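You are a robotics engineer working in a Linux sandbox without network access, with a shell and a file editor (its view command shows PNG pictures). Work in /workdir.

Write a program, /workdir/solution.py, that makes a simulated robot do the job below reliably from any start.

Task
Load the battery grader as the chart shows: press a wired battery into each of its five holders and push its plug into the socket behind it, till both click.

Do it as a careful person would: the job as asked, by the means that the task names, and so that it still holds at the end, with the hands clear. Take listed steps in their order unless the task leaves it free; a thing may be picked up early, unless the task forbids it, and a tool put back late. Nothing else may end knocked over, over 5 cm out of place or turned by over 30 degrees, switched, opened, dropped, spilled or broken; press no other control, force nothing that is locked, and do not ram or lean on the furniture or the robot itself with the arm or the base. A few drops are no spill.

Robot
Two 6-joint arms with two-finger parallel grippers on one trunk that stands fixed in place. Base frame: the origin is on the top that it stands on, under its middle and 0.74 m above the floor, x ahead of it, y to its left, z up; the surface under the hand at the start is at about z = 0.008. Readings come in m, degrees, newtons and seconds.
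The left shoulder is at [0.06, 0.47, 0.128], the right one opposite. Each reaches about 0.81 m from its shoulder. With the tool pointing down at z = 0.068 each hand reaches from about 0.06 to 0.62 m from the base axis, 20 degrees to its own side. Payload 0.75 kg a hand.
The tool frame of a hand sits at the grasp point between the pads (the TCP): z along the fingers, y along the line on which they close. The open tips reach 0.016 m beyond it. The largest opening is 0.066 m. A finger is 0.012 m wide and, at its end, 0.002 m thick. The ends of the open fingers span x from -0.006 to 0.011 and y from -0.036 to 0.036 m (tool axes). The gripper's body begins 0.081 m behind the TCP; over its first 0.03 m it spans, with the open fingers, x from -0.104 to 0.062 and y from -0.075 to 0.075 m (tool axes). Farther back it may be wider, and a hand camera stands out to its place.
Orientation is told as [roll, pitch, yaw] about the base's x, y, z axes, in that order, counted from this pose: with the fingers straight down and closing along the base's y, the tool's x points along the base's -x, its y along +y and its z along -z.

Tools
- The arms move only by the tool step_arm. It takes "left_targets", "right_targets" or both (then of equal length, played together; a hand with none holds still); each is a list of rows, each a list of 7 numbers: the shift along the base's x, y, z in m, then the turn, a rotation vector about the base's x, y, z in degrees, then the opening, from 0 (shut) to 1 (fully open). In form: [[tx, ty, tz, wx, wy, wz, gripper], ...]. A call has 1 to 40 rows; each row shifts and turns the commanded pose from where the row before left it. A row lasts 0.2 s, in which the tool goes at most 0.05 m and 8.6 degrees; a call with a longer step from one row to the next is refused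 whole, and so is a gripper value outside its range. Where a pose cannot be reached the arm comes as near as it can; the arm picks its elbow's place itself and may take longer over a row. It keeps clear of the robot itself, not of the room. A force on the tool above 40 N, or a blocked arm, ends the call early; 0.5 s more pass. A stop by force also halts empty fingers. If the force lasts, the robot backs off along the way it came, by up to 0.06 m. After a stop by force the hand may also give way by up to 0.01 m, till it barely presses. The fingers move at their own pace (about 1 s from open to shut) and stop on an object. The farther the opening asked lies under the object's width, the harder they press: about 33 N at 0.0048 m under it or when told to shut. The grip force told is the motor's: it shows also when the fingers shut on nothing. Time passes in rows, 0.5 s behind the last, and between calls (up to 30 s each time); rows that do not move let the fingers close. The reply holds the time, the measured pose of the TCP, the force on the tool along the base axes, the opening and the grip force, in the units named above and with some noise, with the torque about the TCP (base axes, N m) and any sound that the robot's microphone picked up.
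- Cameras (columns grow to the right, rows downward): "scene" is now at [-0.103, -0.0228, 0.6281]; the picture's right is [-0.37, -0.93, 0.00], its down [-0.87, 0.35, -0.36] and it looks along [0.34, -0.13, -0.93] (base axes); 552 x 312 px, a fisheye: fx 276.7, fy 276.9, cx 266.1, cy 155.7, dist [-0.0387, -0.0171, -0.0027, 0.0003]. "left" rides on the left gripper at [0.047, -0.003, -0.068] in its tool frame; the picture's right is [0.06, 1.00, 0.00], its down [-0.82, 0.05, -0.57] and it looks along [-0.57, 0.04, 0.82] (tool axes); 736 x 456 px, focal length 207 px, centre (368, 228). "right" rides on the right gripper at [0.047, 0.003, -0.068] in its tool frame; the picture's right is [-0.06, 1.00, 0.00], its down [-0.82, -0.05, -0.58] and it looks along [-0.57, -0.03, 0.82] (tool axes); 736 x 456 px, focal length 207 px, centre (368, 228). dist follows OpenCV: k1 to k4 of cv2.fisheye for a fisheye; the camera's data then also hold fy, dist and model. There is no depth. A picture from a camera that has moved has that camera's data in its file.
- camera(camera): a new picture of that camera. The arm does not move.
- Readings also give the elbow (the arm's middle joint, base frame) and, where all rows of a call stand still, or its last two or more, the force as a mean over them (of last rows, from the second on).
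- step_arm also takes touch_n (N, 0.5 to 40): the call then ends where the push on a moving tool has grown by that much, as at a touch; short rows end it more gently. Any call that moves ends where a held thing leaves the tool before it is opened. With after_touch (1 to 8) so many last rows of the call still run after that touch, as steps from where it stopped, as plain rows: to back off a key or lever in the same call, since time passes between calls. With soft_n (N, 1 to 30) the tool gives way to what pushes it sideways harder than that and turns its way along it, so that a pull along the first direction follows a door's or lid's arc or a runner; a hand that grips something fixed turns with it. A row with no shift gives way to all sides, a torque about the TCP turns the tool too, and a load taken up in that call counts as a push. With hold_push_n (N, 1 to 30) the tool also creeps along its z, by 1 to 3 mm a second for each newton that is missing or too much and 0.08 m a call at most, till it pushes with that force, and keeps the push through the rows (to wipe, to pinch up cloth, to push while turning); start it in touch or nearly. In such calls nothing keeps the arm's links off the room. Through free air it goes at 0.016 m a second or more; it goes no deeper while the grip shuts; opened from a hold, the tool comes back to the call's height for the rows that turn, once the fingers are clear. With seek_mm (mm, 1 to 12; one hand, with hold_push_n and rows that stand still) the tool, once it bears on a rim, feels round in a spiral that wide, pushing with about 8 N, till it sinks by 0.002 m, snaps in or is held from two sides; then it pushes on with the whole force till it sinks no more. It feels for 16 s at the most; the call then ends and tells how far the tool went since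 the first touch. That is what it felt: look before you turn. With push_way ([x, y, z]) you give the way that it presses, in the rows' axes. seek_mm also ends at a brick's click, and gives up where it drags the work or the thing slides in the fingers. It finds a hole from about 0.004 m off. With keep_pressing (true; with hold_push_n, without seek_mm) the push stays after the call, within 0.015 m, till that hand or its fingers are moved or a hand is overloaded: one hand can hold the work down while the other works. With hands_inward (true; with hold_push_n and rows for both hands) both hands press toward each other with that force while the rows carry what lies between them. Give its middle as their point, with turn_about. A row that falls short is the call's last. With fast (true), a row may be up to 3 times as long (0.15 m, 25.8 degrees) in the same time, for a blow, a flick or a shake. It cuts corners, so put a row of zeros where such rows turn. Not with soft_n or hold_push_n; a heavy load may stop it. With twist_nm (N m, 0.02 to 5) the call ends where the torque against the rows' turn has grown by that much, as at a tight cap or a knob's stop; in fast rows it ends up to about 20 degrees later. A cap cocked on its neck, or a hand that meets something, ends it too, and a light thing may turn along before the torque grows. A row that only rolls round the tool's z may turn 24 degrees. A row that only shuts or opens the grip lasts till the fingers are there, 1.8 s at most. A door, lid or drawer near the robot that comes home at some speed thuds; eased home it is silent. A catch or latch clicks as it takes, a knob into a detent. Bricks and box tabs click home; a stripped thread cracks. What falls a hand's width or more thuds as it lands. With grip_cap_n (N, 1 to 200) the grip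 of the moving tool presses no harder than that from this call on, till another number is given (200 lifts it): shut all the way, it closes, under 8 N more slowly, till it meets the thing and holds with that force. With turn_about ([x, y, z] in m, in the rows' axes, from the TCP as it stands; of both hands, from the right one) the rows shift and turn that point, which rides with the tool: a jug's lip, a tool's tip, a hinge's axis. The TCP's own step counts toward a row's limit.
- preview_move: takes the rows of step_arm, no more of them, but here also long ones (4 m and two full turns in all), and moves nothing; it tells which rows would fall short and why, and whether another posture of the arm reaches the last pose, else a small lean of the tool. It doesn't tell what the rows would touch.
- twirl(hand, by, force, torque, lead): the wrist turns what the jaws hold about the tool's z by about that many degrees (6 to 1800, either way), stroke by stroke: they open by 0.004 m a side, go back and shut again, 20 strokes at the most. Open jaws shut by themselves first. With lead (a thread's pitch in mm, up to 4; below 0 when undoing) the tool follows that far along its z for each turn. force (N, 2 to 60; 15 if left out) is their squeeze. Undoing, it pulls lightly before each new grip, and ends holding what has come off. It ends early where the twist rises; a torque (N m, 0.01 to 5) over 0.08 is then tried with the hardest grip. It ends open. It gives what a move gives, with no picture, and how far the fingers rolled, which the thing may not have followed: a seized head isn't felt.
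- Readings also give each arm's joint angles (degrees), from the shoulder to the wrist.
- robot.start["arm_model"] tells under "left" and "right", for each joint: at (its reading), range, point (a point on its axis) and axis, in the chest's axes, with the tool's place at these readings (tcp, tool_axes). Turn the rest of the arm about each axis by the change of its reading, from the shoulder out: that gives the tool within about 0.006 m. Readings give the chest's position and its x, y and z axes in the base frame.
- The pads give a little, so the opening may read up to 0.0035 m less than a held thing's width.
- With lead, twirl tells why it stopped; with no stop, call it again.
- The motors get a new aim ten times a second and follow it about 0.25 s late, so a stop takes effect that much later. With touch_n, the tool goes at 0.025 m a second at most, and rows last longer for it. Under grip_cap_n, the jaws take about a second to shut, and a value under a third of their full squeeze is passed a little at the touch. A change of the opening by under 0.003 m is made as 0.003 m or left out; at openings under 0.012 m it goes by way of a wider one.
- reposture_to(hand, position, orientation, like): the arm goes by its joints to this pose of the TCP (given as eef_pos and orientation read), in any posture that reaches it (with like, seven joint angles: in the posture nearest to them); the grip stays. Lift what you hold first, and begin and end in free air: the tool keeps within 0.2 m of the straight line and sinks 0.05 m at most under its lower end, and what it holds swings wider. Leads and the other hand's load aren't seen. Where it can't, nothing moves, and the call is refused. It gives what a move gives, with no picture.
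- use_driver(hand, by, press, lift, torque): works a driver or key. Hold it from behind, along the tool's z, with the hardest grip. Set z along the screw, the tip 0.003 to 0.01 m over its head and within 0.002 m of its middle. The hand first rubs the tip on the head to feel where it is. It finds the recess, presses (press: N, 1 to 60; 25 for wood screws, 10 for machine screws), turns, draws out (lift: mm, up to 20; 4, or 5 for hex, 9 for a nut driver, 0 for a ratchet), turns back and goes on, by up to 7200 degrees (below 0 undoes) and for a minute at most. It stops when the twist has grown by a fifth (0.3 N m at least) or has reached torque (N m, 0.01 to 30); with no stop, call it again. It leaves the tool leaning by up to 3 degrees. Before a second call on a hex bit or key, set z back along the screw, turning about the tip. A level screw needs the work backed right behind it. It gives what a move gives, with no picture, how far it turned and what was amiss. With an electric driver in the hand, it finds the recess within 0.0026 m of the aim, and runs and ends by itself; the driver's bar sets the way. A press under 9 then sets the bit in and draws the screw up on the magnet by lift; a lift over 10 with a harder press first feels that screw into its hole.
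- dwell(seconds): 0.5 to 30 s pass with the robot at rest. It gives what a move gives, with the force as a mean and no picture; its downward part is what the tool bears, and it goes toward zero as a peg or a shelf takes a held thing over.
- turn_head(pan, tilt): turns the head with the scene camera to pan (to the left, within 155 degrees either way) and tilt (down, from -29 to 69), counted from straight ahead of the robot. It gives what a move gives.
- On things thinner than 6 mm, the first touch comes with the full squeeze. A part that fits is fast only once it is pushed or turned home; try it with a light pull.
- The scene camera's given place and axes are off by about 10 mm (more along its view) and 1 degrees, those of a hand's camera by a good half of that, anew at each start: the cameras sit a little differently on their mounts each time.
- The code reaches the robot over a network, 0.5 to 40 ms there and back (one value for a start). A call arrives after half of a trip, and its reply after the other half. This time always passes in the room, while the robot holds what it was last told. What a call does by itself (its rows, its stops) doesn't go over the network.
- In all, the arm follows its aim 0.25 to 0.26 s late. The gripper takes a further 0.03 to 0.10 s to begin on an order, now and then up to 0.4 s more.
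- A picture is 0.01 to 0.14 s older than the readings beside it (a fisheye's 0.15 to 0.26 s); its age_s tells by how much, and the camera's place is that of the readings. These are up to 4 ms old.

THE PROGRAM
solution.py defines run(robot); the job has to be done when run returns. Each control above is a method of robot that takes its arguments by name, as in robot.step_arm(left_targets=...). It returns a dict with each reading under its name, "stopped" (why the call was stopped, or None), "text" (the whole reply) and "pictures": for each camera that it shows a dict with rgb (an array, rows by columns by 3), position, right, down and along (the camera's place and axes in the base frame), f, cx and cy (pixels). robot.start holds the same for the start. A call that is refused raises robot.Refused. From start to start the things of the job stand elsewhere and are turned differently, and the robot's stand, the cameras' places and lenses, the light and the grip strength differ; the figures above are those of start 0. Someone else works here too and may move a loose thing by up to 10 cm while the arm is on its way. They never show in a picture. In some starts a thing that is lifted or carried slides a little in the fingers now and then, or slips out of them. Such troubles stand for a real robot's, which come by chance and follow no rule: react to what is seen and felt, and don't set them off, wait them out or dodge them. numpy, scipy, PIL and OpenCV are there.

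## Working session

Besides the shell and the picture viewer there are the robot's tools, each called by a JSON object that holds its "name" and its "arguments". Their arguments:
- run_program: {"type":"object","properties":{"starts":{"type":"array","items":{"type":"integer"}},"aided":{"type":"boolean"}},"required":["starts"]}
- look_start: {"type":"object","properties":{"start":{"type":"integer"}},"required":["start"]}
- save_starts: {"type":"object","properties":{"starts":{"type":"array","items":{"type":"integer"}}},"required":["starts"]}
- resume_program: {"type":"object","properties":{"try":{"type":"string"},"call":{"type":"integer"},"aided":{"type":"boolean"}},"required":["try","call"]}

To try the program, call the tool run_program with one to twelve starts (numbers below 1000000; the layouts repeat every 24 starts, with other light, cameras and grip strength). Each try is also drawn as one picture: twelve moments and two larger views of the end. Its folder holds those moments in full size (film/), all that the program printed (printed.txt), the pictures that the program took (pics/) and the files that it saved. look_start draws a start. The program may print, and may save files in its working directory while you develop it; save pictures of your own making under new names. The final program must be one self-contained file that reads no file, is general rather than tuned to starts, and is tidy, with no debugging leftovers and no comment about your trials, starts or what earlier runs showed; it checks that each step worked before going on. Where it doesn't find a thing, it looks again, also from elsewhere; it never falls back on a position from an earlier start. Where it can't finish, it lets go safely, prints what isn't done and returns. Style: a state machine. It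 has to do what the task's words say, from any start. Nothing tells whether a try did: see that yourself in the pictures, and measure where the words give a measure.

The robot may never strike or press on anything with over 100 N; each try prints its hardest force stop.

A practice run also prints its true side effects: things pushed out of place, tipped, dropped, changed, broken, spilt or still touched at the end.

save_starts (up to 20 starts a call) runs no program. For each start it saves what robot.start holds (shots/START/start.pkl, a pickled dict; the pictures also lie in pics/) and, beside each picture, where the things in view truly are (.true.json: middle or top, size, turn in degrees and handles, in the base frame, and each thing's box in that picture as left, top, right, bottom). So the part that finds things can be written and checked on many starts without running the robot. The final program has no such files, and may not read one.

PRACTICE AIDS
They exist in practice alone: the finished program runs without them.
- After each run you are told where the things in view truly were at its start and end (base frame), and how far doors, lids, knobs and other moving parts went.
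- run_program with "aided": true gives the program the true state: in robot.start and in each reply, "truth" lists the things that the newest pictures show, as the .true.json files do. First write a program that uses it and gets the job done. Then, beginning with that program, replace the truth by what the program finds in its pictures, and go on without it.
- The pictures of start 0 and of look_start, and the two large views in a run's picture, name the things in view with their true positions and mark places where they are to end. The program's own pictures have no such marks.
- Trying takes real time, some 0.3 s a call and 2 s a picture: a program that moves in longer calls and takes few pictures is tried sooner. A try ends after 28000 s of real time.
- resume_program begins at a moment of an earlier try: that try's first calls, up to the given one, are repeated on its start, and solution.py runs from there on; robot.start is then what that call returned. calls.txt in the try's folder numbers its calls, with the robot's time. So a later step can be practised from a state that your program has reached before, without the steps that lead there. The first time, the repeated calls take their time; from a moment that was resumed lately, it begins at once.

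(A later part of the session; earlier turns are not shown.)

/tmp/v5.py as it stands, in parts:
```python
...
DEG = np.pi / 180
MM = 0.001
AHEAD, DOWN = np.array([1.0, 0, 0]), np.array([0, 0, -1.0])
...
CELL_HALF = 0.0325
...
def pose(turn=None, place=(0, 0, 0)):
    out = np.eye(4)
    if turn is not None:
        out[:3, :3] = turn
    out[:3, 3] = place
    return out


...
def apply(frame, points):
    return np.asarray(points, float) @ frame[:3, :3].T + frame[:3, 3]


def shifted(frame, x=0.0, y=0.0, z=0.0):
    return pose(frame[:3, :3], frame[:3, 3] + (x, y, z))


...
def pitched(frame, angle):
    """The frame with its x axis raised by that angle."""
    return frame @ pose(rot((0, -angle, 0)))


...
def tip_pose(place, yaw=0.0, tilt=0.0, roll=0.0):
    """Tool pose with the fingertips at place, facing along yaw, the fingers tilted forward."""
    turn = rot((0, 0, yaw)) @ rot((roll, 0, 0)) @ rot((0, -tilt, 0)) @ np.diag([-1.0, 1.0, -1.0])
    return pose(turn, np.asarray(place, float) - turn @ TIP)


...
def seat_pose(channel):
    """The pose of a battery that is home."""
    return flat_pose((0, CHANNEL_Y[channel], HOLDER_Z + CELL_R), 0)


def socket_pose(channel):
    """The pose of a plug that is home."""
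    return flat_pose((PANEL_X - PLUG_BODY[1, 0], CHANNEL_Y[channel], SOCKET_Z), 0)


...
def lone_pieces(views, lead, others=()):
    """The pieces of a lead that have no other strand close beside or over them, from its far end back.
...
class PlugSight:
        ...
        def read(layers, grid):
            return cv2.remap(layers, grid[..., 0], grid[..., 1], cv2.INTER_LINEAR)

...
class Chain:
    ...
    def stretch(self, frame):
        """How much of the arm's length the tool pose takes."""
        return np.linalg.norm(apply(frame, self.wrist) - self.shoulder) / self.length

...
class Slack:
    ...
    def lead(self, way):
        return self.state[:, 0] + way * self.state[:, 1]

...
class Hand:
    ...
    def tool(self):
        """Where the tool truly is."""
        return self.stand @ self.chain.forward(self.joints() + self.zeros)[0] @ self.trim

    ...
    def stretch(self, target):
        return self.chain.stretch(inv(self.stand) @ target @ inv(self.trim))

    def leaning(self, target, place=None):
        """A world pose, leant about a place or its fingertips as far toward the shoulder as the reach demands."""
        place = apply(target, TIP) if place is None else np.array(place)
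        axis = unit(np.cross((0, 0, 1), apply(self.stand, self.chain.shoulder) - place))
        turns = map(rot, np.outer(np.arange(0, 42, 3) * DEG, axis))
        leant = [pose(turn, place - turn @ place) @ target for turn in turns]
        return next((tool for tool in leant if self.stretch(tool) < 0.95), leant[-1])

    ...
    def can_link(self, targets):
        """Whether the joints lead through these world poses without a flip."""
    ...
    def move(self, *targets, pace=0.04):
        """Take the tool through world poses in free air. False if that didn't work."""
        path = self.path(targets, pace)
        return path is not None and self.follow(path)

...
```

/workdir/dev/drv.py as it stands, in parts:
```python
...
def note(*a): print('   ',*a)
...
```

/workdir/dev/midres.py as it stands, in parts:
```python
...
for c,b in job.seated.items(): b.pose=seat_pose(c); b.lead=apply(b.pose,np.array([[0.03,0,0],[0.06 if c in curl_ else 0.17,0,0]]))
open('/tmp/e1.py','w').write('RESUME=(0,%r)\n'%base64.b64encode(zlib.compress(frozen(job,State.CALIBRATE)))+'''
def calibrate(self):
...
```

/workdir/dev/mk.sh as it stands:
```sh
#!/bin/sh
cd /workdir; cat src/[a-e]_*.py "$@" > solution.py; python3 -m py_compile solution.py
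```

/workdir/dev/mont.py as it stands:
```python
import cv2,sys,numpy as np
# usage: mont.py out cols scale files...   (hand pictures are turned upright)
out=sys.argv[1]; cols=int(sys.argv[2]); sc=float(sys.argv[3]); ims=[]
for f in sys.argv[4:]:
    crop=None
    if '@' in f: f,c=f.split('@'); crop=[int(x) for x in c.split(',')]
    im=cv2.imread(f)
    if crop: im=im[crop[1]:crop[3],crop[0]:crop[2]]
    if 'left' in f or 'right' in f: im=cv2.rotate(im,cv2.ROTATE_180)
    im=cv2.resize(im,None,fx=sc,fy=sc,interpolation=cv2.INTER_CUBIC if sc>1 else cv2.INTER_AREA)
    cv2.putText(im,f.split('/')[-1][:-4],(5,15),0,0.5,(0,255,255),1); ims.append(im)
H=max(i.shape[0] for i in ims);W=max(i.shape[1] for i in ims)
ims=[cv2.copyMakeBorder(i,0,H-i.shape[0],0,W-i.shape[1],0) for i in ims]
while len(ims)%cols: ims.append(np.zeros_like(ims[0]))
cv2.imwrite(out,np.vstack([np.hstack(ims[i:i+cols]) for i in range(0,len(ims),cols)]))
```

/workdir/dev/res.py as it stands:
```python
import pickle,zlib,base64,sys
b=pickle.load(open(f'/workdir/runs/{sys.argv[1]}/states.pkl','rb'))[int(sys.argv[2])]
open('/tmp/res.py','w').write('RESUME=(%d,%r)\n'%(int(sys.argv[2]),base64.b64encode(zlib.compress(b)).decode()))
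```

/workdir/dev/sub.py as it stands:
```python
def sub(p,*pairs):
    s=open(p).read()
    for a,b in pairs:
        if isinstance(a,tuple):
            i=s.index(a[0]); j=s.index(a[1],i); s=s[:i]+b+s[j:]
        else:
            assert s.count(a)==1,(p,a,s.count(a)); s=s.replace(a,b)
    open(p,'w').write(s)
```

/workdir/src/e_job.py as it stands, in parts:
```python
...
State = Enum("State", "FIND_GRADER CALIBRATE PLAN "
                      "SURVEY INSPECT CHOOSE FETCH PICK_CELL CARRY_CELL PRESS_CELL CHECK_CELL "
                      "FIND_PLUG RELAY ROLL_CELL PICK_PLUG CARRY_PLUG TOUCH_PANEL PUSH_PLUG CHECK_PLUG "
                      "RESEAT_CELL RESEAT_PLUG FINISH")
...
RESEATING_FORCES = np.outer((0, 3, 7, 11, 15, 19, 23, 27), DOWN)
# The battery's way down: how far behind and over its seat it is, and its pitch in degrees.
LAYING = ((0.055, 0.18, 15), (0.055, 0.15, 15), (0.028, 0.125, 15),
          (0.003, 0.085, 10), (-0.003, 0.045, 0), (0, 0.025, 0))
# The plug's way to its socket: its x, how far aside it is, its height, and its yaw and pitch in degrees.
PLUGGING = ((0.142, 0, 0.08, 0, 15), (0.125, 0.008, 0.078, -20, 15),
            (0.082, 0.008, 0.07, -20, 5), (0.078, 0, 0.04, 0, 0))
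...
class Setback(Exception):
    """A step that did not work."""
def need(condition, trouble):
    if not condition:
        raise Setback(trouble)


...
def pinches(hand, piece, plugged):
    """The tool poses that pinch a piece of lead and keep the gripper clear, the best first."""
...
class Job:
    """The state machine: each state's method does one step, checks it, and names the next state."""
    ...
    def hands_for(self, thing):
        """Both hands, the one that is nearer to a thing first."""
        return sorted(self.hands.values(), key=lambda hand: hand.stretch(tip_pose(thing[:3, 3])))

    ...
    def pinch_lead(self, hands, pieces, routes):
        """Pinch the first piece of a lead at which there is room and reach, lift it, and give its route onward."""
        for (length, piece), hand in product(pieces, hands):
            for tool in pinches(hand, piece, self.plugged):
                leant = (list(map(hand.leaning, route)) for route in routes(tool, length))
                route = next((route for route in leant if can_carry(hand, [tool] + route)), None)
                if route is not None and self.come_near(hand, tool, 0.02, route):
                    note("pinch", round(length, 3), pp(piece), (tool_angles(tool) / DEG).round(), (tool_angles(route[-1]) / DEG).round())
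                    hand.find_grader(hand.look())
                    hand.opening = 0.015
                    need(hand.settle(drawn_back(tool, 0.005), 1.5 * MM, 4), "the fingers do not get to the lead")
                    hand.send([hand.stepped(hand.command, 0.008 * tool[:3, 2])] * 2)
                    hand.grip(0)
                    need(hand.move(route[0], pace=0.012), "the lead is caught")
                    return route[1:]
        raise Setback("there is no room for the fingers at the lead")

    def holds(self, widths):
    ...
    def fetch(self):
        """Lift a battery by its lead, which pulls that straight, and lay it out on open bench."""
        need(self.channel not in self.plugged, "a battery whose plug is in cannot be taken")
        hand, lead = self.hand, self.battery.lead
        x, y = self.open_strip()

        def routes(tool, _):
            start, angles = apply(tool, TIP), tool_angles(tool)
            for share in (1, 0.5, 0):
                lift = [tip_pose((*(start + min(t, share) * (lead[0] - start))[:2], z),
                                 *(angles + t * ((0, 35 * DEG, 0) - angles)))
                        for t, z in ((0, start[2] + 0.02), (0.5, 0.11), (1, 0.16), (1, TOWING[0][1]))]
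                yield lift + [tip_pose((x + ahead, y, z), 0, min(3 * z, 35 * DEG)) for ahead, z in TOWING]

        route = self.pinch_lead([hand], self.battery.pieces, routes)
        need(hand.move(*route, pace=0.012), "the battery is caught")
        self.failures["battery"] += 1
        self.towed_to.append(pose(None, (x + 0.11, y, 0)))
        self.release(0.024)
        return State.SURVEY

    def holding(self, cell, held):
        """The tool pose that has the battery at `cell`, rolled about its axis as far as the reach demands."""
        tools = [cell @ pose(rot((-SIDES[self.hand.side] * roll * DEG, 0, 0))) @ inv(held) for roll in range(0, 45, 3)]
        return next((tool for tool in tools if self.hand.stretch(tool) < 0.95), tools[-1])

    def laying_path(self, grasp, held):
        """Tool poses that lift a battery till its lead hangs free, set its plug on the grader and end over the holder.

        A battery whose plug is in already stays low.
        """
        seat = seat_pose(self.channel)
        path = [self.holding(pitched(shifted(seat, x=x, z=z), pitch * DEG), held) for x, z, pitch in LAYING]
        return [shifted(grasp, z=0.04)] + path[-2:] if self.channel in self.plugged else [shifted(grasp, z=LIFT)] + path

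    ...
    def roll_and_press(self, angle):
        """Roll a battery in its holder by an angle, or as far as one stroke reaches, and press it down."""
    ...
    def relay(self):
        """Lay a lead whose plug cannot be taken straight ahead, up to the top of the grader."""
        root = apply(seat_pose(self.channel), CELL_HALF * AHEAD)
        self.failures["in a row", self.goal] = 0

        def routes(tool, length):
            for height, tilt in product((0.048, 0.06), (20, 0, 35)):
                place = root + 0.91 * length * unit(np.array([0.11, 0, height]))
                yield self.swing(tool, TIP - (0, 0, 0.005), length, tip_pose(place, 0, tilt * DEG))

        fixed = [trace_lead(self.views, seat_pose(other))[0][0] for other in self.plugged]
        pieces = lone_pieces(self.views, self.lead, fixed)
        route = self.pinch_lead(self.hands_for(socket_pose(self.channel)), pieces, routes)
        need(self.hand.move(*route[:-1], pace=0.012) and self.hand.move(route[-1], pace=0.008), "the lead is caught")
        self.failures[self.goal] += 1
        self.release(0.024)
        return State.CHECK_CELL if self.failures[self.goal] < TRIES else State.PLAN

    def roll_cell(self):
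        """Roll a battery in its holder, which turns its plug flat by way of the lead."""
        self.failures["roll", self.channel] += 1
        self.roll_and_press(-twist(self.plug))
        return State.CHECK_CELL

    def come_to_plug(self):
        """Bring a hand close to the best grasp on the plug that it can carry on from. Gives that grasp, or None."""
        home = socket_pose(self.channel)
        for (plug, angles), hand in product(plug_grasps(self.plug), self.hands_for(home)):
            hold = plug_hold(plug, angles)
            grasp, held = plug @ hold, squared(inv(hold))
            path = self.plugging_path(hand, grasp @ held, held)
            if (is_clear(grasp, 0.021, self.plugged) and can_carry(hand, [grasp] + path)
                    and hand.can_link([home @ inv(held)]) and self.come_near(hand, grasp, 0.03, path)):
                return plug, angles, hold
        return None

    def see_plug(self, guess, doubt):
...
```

View /tmp/m.png

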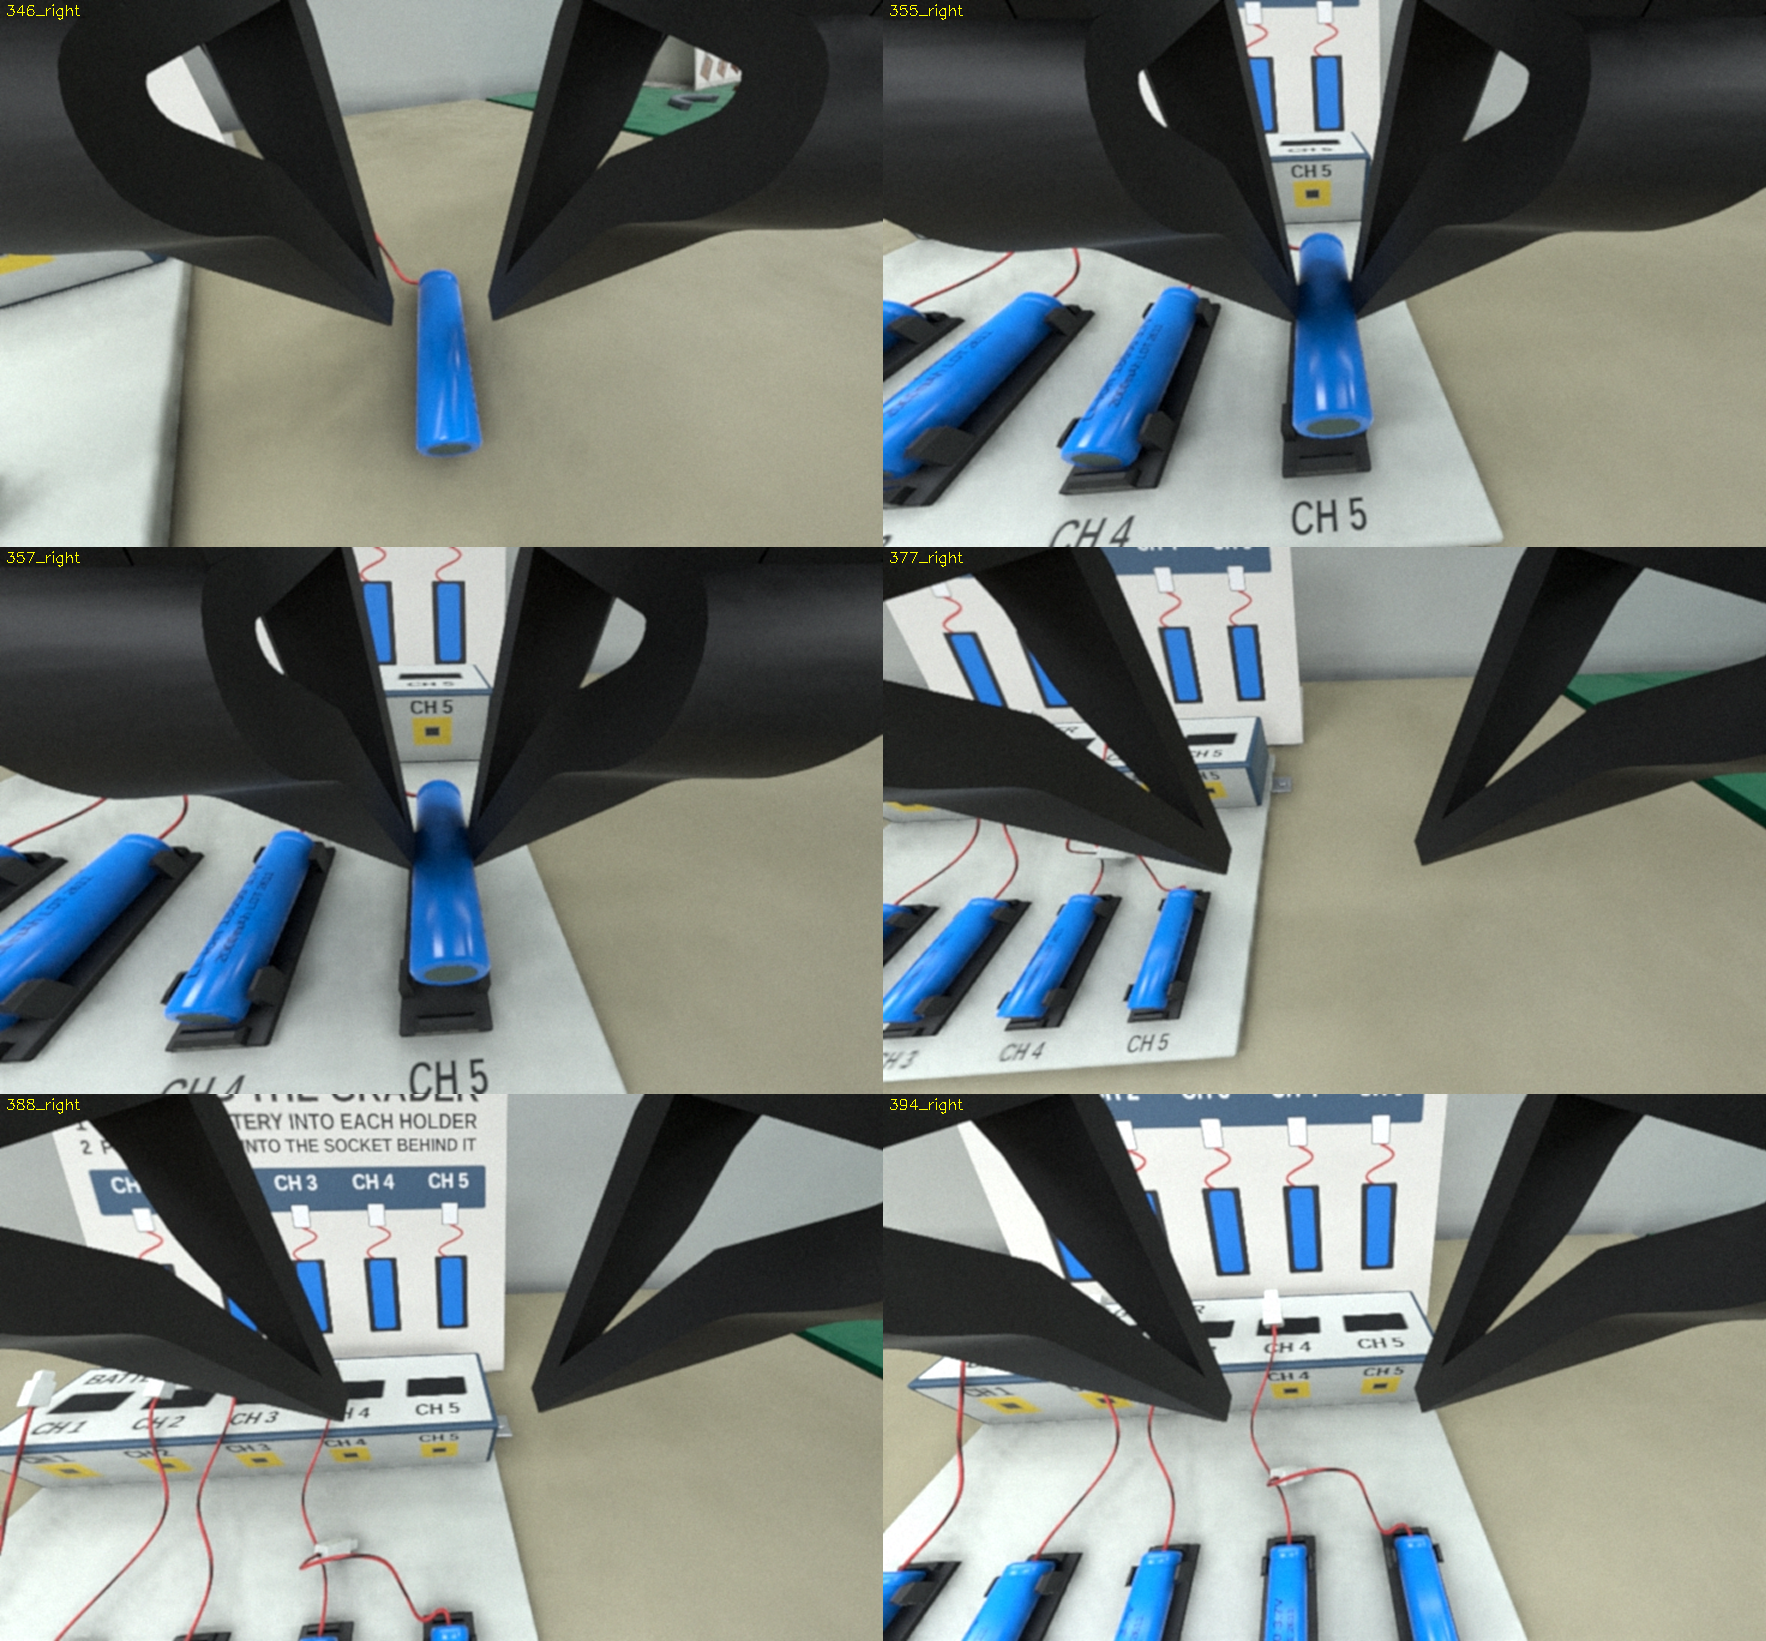

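```bash
cd /workdir; cat > /tmp/e1.py <<'E'
_relay=Job.relay
def relay(self):
    pieces = lone_pieces(self.views, self.lead, [])
    hand=self.hands_for(socket_pose(self.channel))[0]
    ok=[round(l,3) for l,p in pieces if any(hand.can_link([t]) for t in pinches(hand,p,self.plugged))]
    note('pieces',[round(l,3) for l,p in pieces],'ok',ok,(self.lead[::3]/MM).round().astype(int).tolist())
    if max(ok,default=0)<0.118:
        self.failures[self.goal] += 1
        self.roll_and_press(90*DEG); return State.CHECK_CELL
    return _relay(self)
Job.relay=relay
def STOP(job,state): return state in (State.PLAN,State.CHECK_CELL) and (job.failures[4]>=7 or 4 in job.plugged)
E
sh dev/mk.sh dev/x_dev.py dev/drv.py /tmp/res.py /tmp/e1.py
```

```text
(no output)
```

{"name": "resume_program", "arguments": {"try": "100_start480012", "call": 572}}

```text
start 480012: the program ran to its end; ended at 1011 s after 265 calls; force stops 0; side effects: none; picture: runs/103_start480012/film.png
truly, at the start (base frame, m): red battery lead middle [0.242, 0.384, 0.003]; wired battery middle [0.15, 0.343, 0.009], turned -70.0 degrees; white lead plug middle [0.319, 0.404, 0.004], turned -70.0 degrees; red battery lead middle [0.366, 0.316, 0.003]; wired battery middle [0.266, 0.325, 0.009], turned -90.0 degrees; white lead plug middle [0.446, 0.325, 0.004], turned -90.0 degrees; red battery lead middle [0.417, 0.21, 0.003]; wired battery middle [0.318, 0.196, 0.009], turned -86.0 degrees; white lead plug middle [0.497, 0.207, 0.004], turned -86.0 degrees; red battery lead middle [0.286, -0.234, 0.004]; wired battery middle [0.274, -0.221, 0.01], turned 45.0 degrees; white lead plug middle [0.356, -0.257, 0.004], turned -63.0 degrees; red battery lead middle [0.294, -0.392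, 0.003]; wired battery middle [0.205, -0.438, 0.009], turned -68.0 degrees; white lead plug middle [0.371, -0.371, 0.004], turned -68.0 degrees; loading chart middle [0.66, -0.033, 0.133], turned -90.0 degrees
truly, at the end (base frame, m): red battery lead middle [0.424, 0.108, 0.039]; wired battery middle [0.331, 0.102, 0.021], turned -90.0 degrees; red battery lead middle [0.424, 0.025, 0.042]; wired battery middle [0.331, 0.036, 0.021], turned -90.0 degrees; red battery lead middle [0.424, -0.018, 0.042]; wired battery middle [0.331, -0.03, 0.021], turned -90.0 degrees; red battery lead middle [0.403, -0.174, 0.023]; wired battery middle [0.331, -0.162, 0.021], turned 90.0 degrees; white lead plug middle [0.449, -0.162, 0.034], turned -90.0 degrees; red battery lead middle [0.422, -0.083, 0.039]; wired battery middle [0.33, -0.096, 0.021], turned -90.0 degrees; loading chart middle [0.66, -0.033, 0.133], turned -90.0 degrees
seated [0, 1, 2, 3, 4] plugged {4} MB 269
```

```bash
cd /workdir; cat runs/103_start480012/log.txt | cut -c1-420 | grep -v "seat 4"
```

```text
FIND_PLUG 27 right 4
    lead 3 0.41 0 [ 0.119  0.019 -0.006]
    plug 3 [ 117.8 -120.6   14.1] [-129.8   -0.2  -93.6] 11
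    lead 6 0.43 0 [ 0.113  0.017 -0.   ]
    plug 6 [ 110.9 -117.6   19.7] [-124.2   12.4  -61.1] 128
PICK_PLUG 46 right 4
RELAY 46 right 4
    pieces [0.1, 0.092, 0.084, 0.076, 0.068, 0.06, 0.052, 0.044, 0.036] ok [0.1, 0.092, 0.084, 0.076, 0.068, 0.06, 0.052, 0.044, 0.036] [[32, -134, 17], [40, -127, 23], [45, -121, 32], [55, -122, 39], [65, -124, 45], [76, -123, 49], [87, -122, 53], [98, -118, 57], [108, -113, 58], [116, -109, 50], [117, -108, 38], [114, -111, 27]]
    roll 90 15
    0:(0.0 0.0 5.0|5) 3:(-0.0 0.0 4.9|11) 7:(-0.1 0.0 4.9|12) 11:(-0.2 0.1 4.8|13) 15:(-0.3 0.1 4.8|16) 19:(-0.4 0.2 4.7|18) 23:(-0.5 0.3 4.6|25) 27:(-0.5 0.2 4.4|25)
CHECK_CELL 71 right 4
FIND_PLUG 78 right 4
    lead 3 0.36 0 [ 0.079 -0.016  0.071]
    plug 3 [  64.7 -143.1  114.9] [168.7 -33.3  18.6] 32
    lead 6 0.35 0 [ 0.117 -0.004  0.007]
    plug 6 [ 114.2 -137.8   25.5] [-179.7   29.    68.2] 72
PICK_PLUG 98 right 4
RELAY 98 right 4
    pieces [0.112, 0.104, 0.096, 0.088, 0.08, 0.072, 0.064, 0.056, 0.048, 0.04] ok [0.104, 0.096, 0.088, 0.08, 0.072, 0.064, 0.056, 0.048, 0.04] [[32, -132, 18], [41, -129, 26], [44, -130, 37], [53, -138, 40], [63, -144, 42], [73, -149, 44], [84, -154, 48], [94, -157, 53], [105, -159, 56], [116, -155, 55], [119, -146, 48], [119, -139, 39], [117, -136, 27]]
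    roll 90 15
    0:(-0.0 0.0 4.9|4) 3:(-0.1 0.1 4.9|4) 7:(-0.1 0.1 4.8|10) 11:(-0.3 0.1 4.7|12) 15:(-0.3 0.2 4.7|16) 19:(-0.4 0.2 4.7|14) 23:(-0.5 0.2 4.6|21) 27:(-0.4 0.2 4.6|23)
CHECK_CELL 121 right 4
FIND_PLUG 128 right 4
    lead 3 0.38 0 [ 0.079 -0.034  0.06 ]
    plug 3 [  79.6 -163.5   79.1] [159.  -37.  -62.7] 4
    lead 6 0.38 0 [ 0.115 -0.027  0.003]
    plug 6 [ 113.3 -159.2   23.8] [122.7  32.4  10.1] 128
PICK_PLUG 147 right 4
RELAY 147 right 4
    pieces [0.124, 0.116, 0.108, 0.1, 0.092, 0.084, 0.076, 0.068, 0.06, 0.052, 0.044, 0.036] ok [0.108, 0.1, 0.092, 0.084, 0.076, 0.068, 0.06, 0.052, 0.044, 0.036] [[32, -130, 20], [41, -134, 27], [46, -144, 31], [54, -152, 31], [63, -160, 29], [72, -167, 25], [80, -176, 23], [88, -185, 23], [98, -191, 24], [109, -188, 27], [113, -178, 29], [116, -166, 26]]
    roll 90 15
    0:(-0.0 -0.1 4.9|-1) 3:(-0.1 0.1 4.8|7) 7:(0.0 -0.0 4.3|4) 11:(-0.1 0.0 4.0|5) 15:(-0.5 -0.0 3.6|10) 19:(-0.6 -0.0 3.5|16) 23:(-0.6 0.1 3.5|17) 27:(-0.8 0.1 3.4|21)
CHECK_CELL 169 right 4
FIND_PLUG 176 right 4
    lead 3 0.37 0 [ 0.088 -0.043  0.044]
    plug 3 [  87.2 -173.7   62.4] [109.7  15.1  84. ] 21
    lead 6 0.39 0 [ 0.114 -0.035  0.005]
    plug 6 [ 115.3 -166.6   15. ] [113.4  -6.   -3. ] 149
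PICK_PLUG 195 right 4
RELAY 195 right 4
    pieces [0.128, 0.121, 0.097, 0.09, 0.082, 0.074, 0.066, 0.058, 0.051, 0.043, 0.035] ok [0.128, 0.121, 0.097, 0.09, 0.066, 0.058, 0.051, 0.043, 0.035] [[32, -130, 23], [41, -138, 25], [45, -148, 23], [54, -155, 18], [63, -162, 14], [72, -169, 11], [80, -177, 8], [87, -187, 5], [95, -195, 5], [102, -197, 13], [107, -191, 22], [112, -181, 26], [115, -170, 22]]
    pinch 0.128 [ 111.9 -180.7   26.2] [67.6  2.3  0. ] [ 68.  18. -25.] [-0. 20.  0.]
    clings [0. 0.]
CHECK_CELL 210 right 4
FIND_PLUG 217 right 4
    lead 3 0.38 0 [ 0.109 -0.029  0.073]
    plug 3 [ 104.7 -160.6   96.5] [120.6 -27.1 -22.8] 27
    lead 6 0.46 0 [ 0.141 -0.028  0.048]
    plug 6 [ 141.7 -159.    64.1] [ 65.2  -4.6 -11. ] 138
PICK_PLUG 236 right 4
    pregrasp [ 141.4 -158.1   64.8] [65.4  1.8 -8.9] 34
    pregrasp [ 141.3 -158.2   64.8] [62.6  1.4 -6.7] 34
    width 0.0109 [ 0. 30.  9.] [ 9.3 -2.7 -1.5]
CARRY_PLUG 251 right 4
    held plug [ 0.6 -0.1 -0.3] [-0.1 -1.   0.2] [14  0  0  8 13] at [-29.2  -0.7   9.5] [-0.6 -3.4 -0.7]
TOUCH_PANEL 255 right 4
    held plug [-0.8 -0.   0.6] [-0.1  3.8  0.2] [25  0  0  9 16] at [-4.8  1.7  3.8] [0.5 4.6 0.3]
    touch [-2.3  0.1  1.2] 5.5
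    0:(-6.7 -0.1 -0.1|2) 0:(-4.9 -0.2 0.3|2) 0:(-3.2 0.2 0.1|3) 0:(-3.1 0.7 -0.4|4) 1:(-3.0 1.3 -1.1|4) 2:(-3.0 1.3 -1.1|6) 3:(-3.1 1.4 -1.2|8)
PUSH_PLUG 271 right 4
   [288] ['heard: snap']
    0:(-7.7 1.3 0.7|3) 0:(-7.7 1.4 0.7|5) 1:(-7.1 1.5 0.6|4) 3:(-6.8 1.4 0.6|10) 6:(-6.7 1.1 0.7|13) 10:(-6.5 0.9 0.7|18) 13:(-6.4 0.8 0.6|21) 16:(-2.9 -0.3 0.8|17) 19:(-0.5 -0.3 1.0|26) 22:(-0.5 -0.4 0.9|33)
PLAN 292 right 4
```

```bash
cd /workdir; cp -r src bak/src_v5; python3 - <<'E'
exec(open("dev/sub.py").read())
sub("src/e_job.py",
('''"FIND_PLUG RELAY ROLL_CELL PICK_PLUG''','''"FIND_PLUG RELAY TURN_HOOK ROLL_CELL PICK_PLUG'''),
('''        """Pinch the first piece of a lead at which there is room and reach, lift it, and give its route onward."""''',
 '''        """Pinch and lift the first piece of a lead that has room and reach. Gives its route onward, or None."""'''),
('''        raise Setback("there is no room for the fingers at the lead")
''','''        return None
'''),
('''        route = self.pinch_lead([hand], self.battery.pieces, routes)
''','''        route = self.pinch_lead([hand], self.battery.pieces, routes)
        need(route, "there is no room for the fingers at the lead")
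'''),
('''up to the top of the grader."""
        root = apply(seat_pose(self.channel), CELL_HALF * AHEAD)
        self.failures["in a row", self.goal] = 0
''','''up to the top of the grader.

        If that has not helped twice, the lead ends in a hook, and only a pinch close to the plug will do.
        """
        root = apply(seat_pose(self.channel), CELL_HALF * AHEAD)
        hooked = self.failures["relay", self.channel] % 5 > 1
        self.failures["relay", self.channel] += 1
        self.failures["in a row", self.goal] = 0
'''),
('''        pieces = lone_pieces(self.views, self.lead, fixed)
        route = self.pinch_lead(self.hands_for(socket_pose(self.channel)), pieces, routes)
''','''        pieces = [piece for piece in lone_pieces(self.views, self.lead, fixed) if not hooked or piece[0] > 0.118]
        route = self.pinch_lead(self.hands_for(socket_pose(self.channel)), pieces, routes)
        if hooked and not route:
            return State.TURN_HOOK
        need(route, "there is no room for the fingers at the lead")
'''),
('''    def roll_cell(self):
''','''    def turn_hook(self):
        """Roll a battery in its holder, which lays a hook in its lead on its side, toward the middle."""
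        self.roll_and_press(np.pi / 2 if self.channel > 2 else -np.pi / 2)
        return State.CHECK_CELL

    def roll_cell(self):
'''),
('''# The battery's way down: how far behind and over its seat it is, and its pitch in degrees.
LAYING = ((0.055, 0.18, 15), (0.055, 0.15, 15), (0.028, 0.125, 15),
          (0.003, 0.085, 10), (-0.003, 0.045, 0), (0, 0.025, 0))
''','''# The battery's way down: how far behind and over its seat it is, and its pitch in degrees.
LAYING = ((0.055, 0.18, 15), (0.055, 0.15, 15), (0.028, 0.125, 15),
          (0.003, 0.085, 10), (-0.003, 0.045, 0), (0, 0.025, 0))
TRAILING = ((0.135, 0.215, 20), (0.135, 0.18, 20), (0.1, 0.16, 20)) + LAYING[2:]  # for a lead that hangs straight down
'''),
('''        seat = seat_pose(self.channel)
        path = [self.holding(pitched(shifted(seat, x=x, z=z), pitch * DEG), held) for x, z, pitch in LAYING]
''','''        seat, ways = seat_pose(self.channel), (TRAILING, LAYING) if self.battery.towed else (LAYING,)
        paths = [[self.holding(pitched(shifted(seat, x=x, z=z), pitch * DEG), held) for x, z, pitch in way]
                 for way in ways]
        path = next(filter(self.hand.can_link, paths), paths[-1])
        note("laying", len(path), [round(self.hand.stretch(t), 2) for t in path])
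'''),
)
s=open('dev/midres.py').read()
s=s.replace("open('/tmp/e1.py','w')","""if len(sys.argv)>6:
    for c in eval(sys.argv[6]): del job.seated[c]
    job.towed_to=[pose(None,(x,y,0)) for x in (0.02,0.15) for y in np.arange(-0.45,0.46,0.05)]
open('/tmp/e1.py','w')""")
open('dev/midres.py','w').write(s)
E
sed -n 284,292p runs/098_start480012/calls.txt; python3 dev/midres.py 098_start480012 480012 "[]" "[4]" 8 "[4]"
```

```text
284 305.9 s step_arm
285 307.0 s step_arm
286 308.4 s step_arm
287 309.1 s step_arm
288 309.1 s camera
289 310.6 s step_arm
290 312.9 s step_arm
291 313.9 s turn_head
292 313.9 s camera
```

{"name": "resume_program", "arguments": {"try": "098_start480012", "call": 290}}

```text
start 480012: the program ran to its end; ended at 636 s after 244 calls; force stops 0; side effects: none; picture: runs/104_start480012/film.png
truly, at the start (base frame, m): red battery lead middle [0.242, 0.384, 0.003]; wired battery middle [0.15, 0.343, 0.009], turned -70.0 degrees; white lead plug middle [0.319, 0.404, 0.004], turned -70.0 degrees; red battery lead middle [0.366, 0.316, 0.003]; wired battery middle [0.266, 0.325, 0.009], turned -90.0 degrees; white lead plug middle [0.446, 0.325, 0.004], turned -90.0 degrees; red battery lead middle [0.417, 0.21, 0.003]; wired battery middle [0.318, 0.196, 0.009], turned -86.0 degrees; white lead plug middle [0.497, 0.207, 0.004], turned -86.0 degrees; red battery lead middle [0.286, -0.234, 0.004]; wired battery middle [0.274, -0.221, 0.01], turned 45.0 degrees; white lead plug middle [0.356, -0.257, 0.004], turned -63.0 degrees; red battery lead middle [0.294, -0.392, 0.003]; wired battery middle [0.205, -0.438, 0.009], turned -68.0 degrees; white lead plug middle [0.371, -0.371, 0.004], turned -68.0 degrees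; loading chart middle [0.66, -0.033, 0.133], turned -90.0 degrees
truly, at the end (base frame, m): red battery lead middle [0.424, 0.108, 0.039]; wired battery middle [0.331, 0.102, 0.021], turned -90.0 degrees; white lead plug middle [0.486, 0.103, 0.086], turned -100.0 degrees; red battery lead middle [0.424, 0.025, 0.042]; wired battery middle [0.331, 0.036, 0.021], turned -90.0 degrees; white lead plug middle [0.492, 0.03, 0.083], turned -95.0 degrees; red battery lead middle [0.424, -0.018, 0.042]; wired battery middle [0.331, -0.03, 0.021], turned -90.0 degrees; white lead plug middle [0.492, -0.02, 0.083], turned -84.0 degrees; red battery lead middle [0.399, -0.169, 0.026]; wired battery middle [0.33, -0.162, 0.022], turned 90.0 degrees; white lead plug middle [0.45, -0.162, 0.034], turned -91.0 degrees; red battery lead middle [0.421, -0.082, 0.036]; wired battery middle [0.33, -0.096, 0.021], turned -90.0 degrees; loading chart middle [0.66, -0.033, 0.133], turned -90.0 degrees
seated [0, 1, 2, 3, 4] plugged {4} MB 279
```

```bash
cd /workdir; cat runs/104_start480012/log.txt | cut -c1-220 | grep -v "^    0:"
```

```text
CALIBRATE 0 left None
    140 [ 0.0363 -0.0051  0.0347  0.0018 -0.0173 -0.0022]
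    129 [-0.0348  0.0062 -0.088  -0.0024 -0.0136  0.0003]
PLAN 18 right None
SURVEY 18 right None
INSPECT 22 right None
    cell [   6.7 -265.9    5.7] [-30.9   2.   -0. ] [ 0.53 -0.48]
    lead 5 0.35 0 [0.123 0.088 0.006]
CHOOSE 37 right None
    chose [   6.7 -265.9    5.7] [-30.9   2.   -0. ] [0.123 0.088 0.006] -> 4 []
PICK_CELL 37 right 4
    laying 7 [np.float64(0.83), np.float64(0.8), np.float64(0.75), np.float64(0.68), np.float64(0.65), np.float64(0.66), np.float64(0.65)]
CARRY_CELL 51 right 4
    laying 7 [np.float64(0.83), np.float64(0.8), np.float64(0.75), np.float64(0.68), np.float64(0.65), np.float64(0.66), np.float64(0.65)]
PRESS_CELL 54 right 4
    held cell [-3.4  0.   1.2] [-0.1 -3.3  0. ] [45, 49, 45]
    held cell [-0.2  0.1  0.5] [-0.1  1.3 -0. ] [47, 45, 41]
   [69] ['heard: snap']
PLAN 73 right 4
CHECK_CELL 73 right 4
    seat 4 [0.5 0.2] [(50, np.float64(-0.097), [0.0, 0.1]), (43, np.float64(0.104), [0.6, -0.0])]
FIND_PLUG 80 right 4
    lead 3 0.58 1 [ 0.068  0.104 -0.014]
    plug 3 [ 65.5 -37.8  23.8] [ 48.5  30.3 -77.1] -13
    lead 6 0.46 0 [0.068 0.087 0.012]
    plug 6 [ 68.3 -47.3  31.7] [-44.6  41.1 -35.3] 15
    lead 9 0.28 0 [0.062 0.086 0.023]
    plug 9 [ 64.4 -51.7  35.6] [ 89.8 -17.8 -26.1] -2
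RELAY 109 right 4
    pinch 0.12 [ 57.5 -55.9  54.7] [81.5 37.   0. ] [ 82. -15. -25.] [-0. 20.  0.]
    clings [0.0808 0.    ]
CHECK_CELL 125 right 4
    seat 4 [0.4 0.2] [(45, np.float64(-0.097), [0.1, 0.2]), (47, np.float64(0.104), [0.4, -0.2])]
FIND_PLUG 132 right 4
    lead 3 0.45 0 [0.138 0.016 0.061]
    plug 3 [ 136.2 -115.8   81.1] [  2.9  42.  -75.4] 45
    lead 6 0.48 0 [0.138 0.016 0.061]
    plug 6 [ 137.2 -115.2   80.4] [  5.3  47.8 -73.1] 59
PICK_PLUG 151 right 4
ROLL_CELL 151 right 4
    roll 73 15
CHECK_CELL 174 right 4
    seat 4 [1.  0.3] [(48, np.float64(-0.098), [0.9, 0.3]), (47, np.float64(0.102), [0.6, -0.2])]
FIND_PLUG 181 right 4
    lead 3 0.42 0 [ 0.144 -0.006  0.047]
    plug 3 [ 140.6 -135.1   71.5] [ 67.7  23.6 -19.5] 135
PICK_PLUG 191 right 4
    pregrasp [ 140.4 -134.5   71.3] [ 71.   22.5 -14.7] 32
    pregrasp [ 140.3 -134.7   73.1] [ 70.9  25.5 -12.3] 32
    width 0.0109 [ 0. 30.  0.] [ 7.9  1.  -5.9]
CARRY_PLUG 203 right 4
    held plug [ 2.3 -0.1 -2.5] [ 0.1 -9.2  0.1] [10  0  0  9 14] at [-28.7   0.3   7. ] [-0.4 -9.3  0. ]
TOUCH_PANEL 207 right 4
    held plug [ 0.7 -0.  -0.6] [0.1 4.4 0.1] [22  0  0 10 14] at [-6.1  0.4  3.7] [0.6 4.4 0.2]
    touch [-1.1  0.   0.7] 5.0
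PUSH_PLUG 223 right 4
   [240] ['heard: snap']
PLAN 244 right 4
```

```bash
cd /workdir; ls runs/104_start480012/pics/*.png | xargs -n1 basename | tr '\n' ' '; python3 dev/mont.py /tmp/m.png 3 0.8 $(ls runs/104_start480012/pics/*.png | sed -n '17,28p')
```

```text
328_left.png 331_left.png 333_left.png 335_left.png 339_right.png 342_right.png 344_right.png 346_right.png 350_scene.png 353_right.png 356_right.png 359_right.png 362_right.png 365_right.png 369_right.png 371_right.png 384_right.png 386_right.png 407_right.png 410_right.png 414_right.png 417_right.png 421_right.png 424_right.png 427_right.png 430_right.png 435_right.png 438_right.png 441_right.png 445_right.png 458_right.png 462_right.png 465_right.png 469_right.png 472_right.png 475_right.png 479_right.png 482_right.png 485_right.png 490_right.png 513_right.png 516_right.png 520_right.png 523_right.png 526_right.png 531_right.png 536_right.png 543_right.png 559_right.png 
```

View /tmp/m.png

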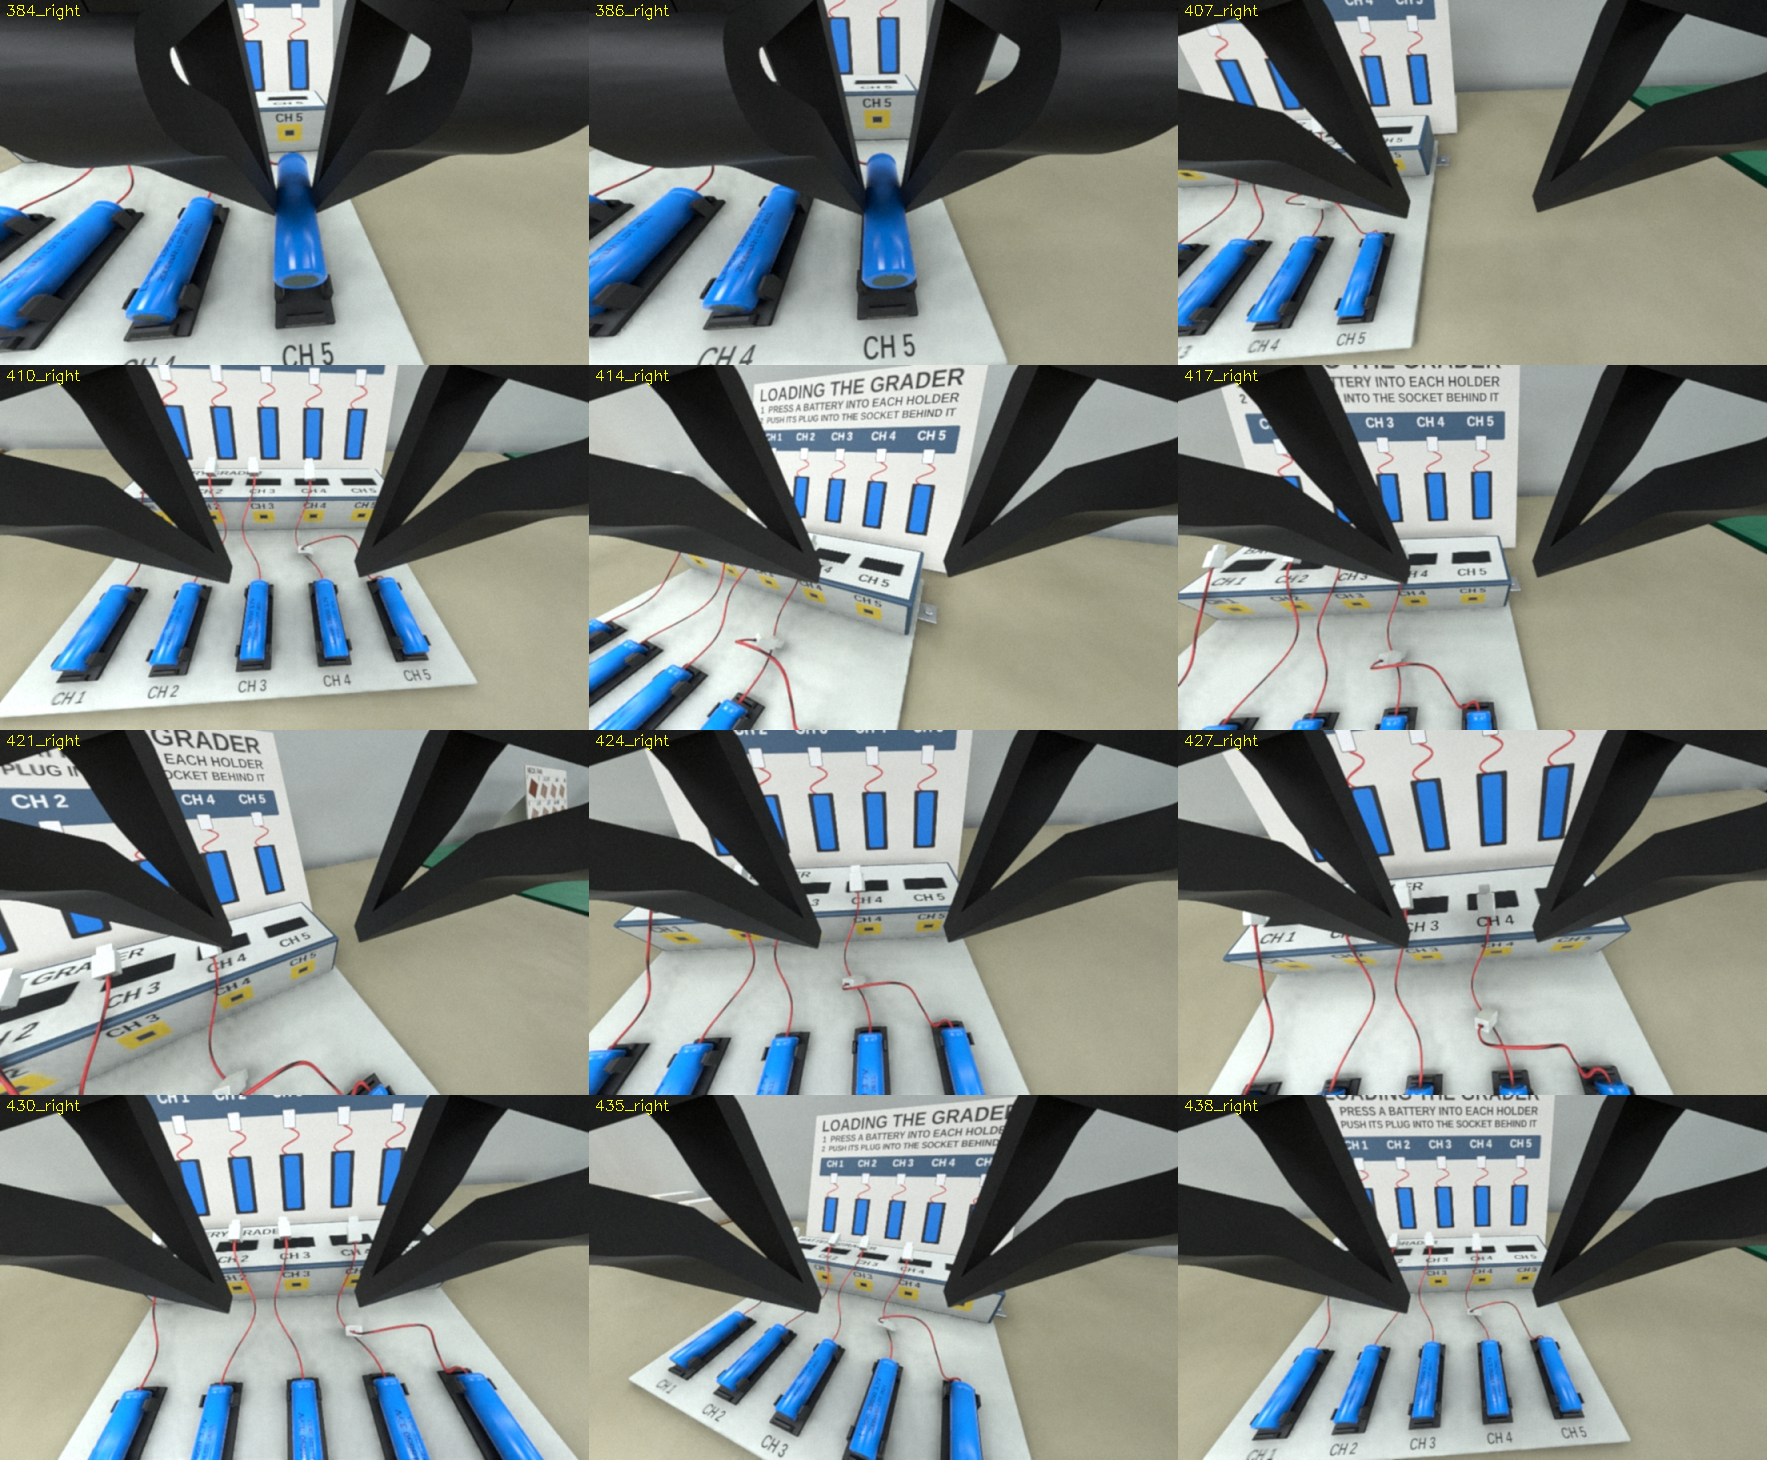

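```bash
cd /workdir; python3 dev/res.py 104_start480012 51; cat > /tmp/e1.py <<'E'
def carry_cell(self):
    hand = self.hand; L=self.hands['left']
    L.move(L.leaning(tip_pose((0.08,0.16,0.16),-80*DEG,45*DEG)),L.leaning(tip_pose((0.08,0.07,0.14),-85*DEG,60*DEG)))
    path = self.laying_path(hand.tool(), self.held)
    for p in path:
        hand.move(p,pace=0.015); self.robot.camera(camera='left')
    return State.PRESS_CELL
Job.carry_cell=carry_cell
def STOP(job,state): return state is State.PRESS_CELL
E
sh dev/mk.sh dev/x_dev.py dev/drv.py /tmp/res.py /tmp/e1.py
```

```text
(no output)
```

{"name": "resume_program", "arguments": {"try": "104_start480012", "call": 341}}

```text
start 480012: the program ran to its end; ended at 409 s after 17 calls; force stops 0; side effects: bg cell4 is still touched; picture: runs/105_start480012/film.png
truly, at the start (base frame, m): red battery lead middle [0.242, 0.384, 0.003]; wired battery middle [0.15, 0.343, 0.009], turned -70.0 degrees; white lead plug middle [0.319, 0.404, 0.004], turned -70.0 degrees; red battery lead middle [0.366, 0.316, 0.003]; wired battery middle [0.266, 0.325, 0.009], turned -90.0 degrees; white lead plug middle [0.446, 0.325, 0.004], turned -90.0 degrees; red battery lead middle [0.417, 0.21, 0.003]; wired battery middle [0.318, 0.196, 0.009], turned -86.0 degrees; white lead plug middle [0.497, 0.207, 0.004], turned -86.0 degrees; red battery lead middle [0.286, -0.234, 0.004]; wired battery middle [0.274, -0.221, 0.01], turned 45.0 degrees; white lead plug middle [0.356, -0.257, 0.004], turned -63.0 degrees; red battery lead middle [0.294, -0.392, 0.003]; wired battery middle [0.205, -0.438, 0.009], turned -68.0 degrees; white lead plug middle [0.371, -0.371, 0.004], turned -68.0 degrees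; loading chart middle [0.66, -0.033, 0.133], turned -90.0 degrees
truly, at the end (base frame, m): red battery lead middle [0.424, 0.108, 0.039]; wired battery middle [0.331, 0.102, 0.021], turned -90.0 degrees; white lead plug middle [0.486, 0.103, 0.086], turned -100.0 degrees; red battery lead middle [0.424, 0.025, 0.042]; wired battery middle [0.331, 0.036, 0.021], turned -90.0 degrees; white lead plug middle [0.492, 0.03, 0.083], turned -95.0 degrees; red battery lead middle [0.424, -0.018, 0.042]; wired battery middle [0.331, -0.03, 0.021], turned -90.0 degrees; white lead plug middle [0.492, -0.02, 0.083], turned -84.0 degrees; red battery lead middle [0.378, -0.117, 0.061]; wired battery middle [0.328, -0.162, 0.047], turned 32.0 degrees; white lead plug middle [0.392, -0.09, 0.026], turned 76.0 degrees; red battery lead middle [0.422, -0.084, 0.039]; wired battery middle [0.33, -0.096, 0.021], turned -90.0 degrees; white lead plug middle [0.486, -0.087, 0.085], turned -88.0 degrees; loading chart middle [0.66, -0.033, 0.133], turned -90.0 degrees
seated [0, 1, 2, 3] plugged set() MB 88
```

```bash
cd /workdir; python3 dev/mont.py /tmp/m.png 3 0.9 $(ls runs/105_start480012/pics/*left.png | tail -8)
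```

```text
(no output)
```

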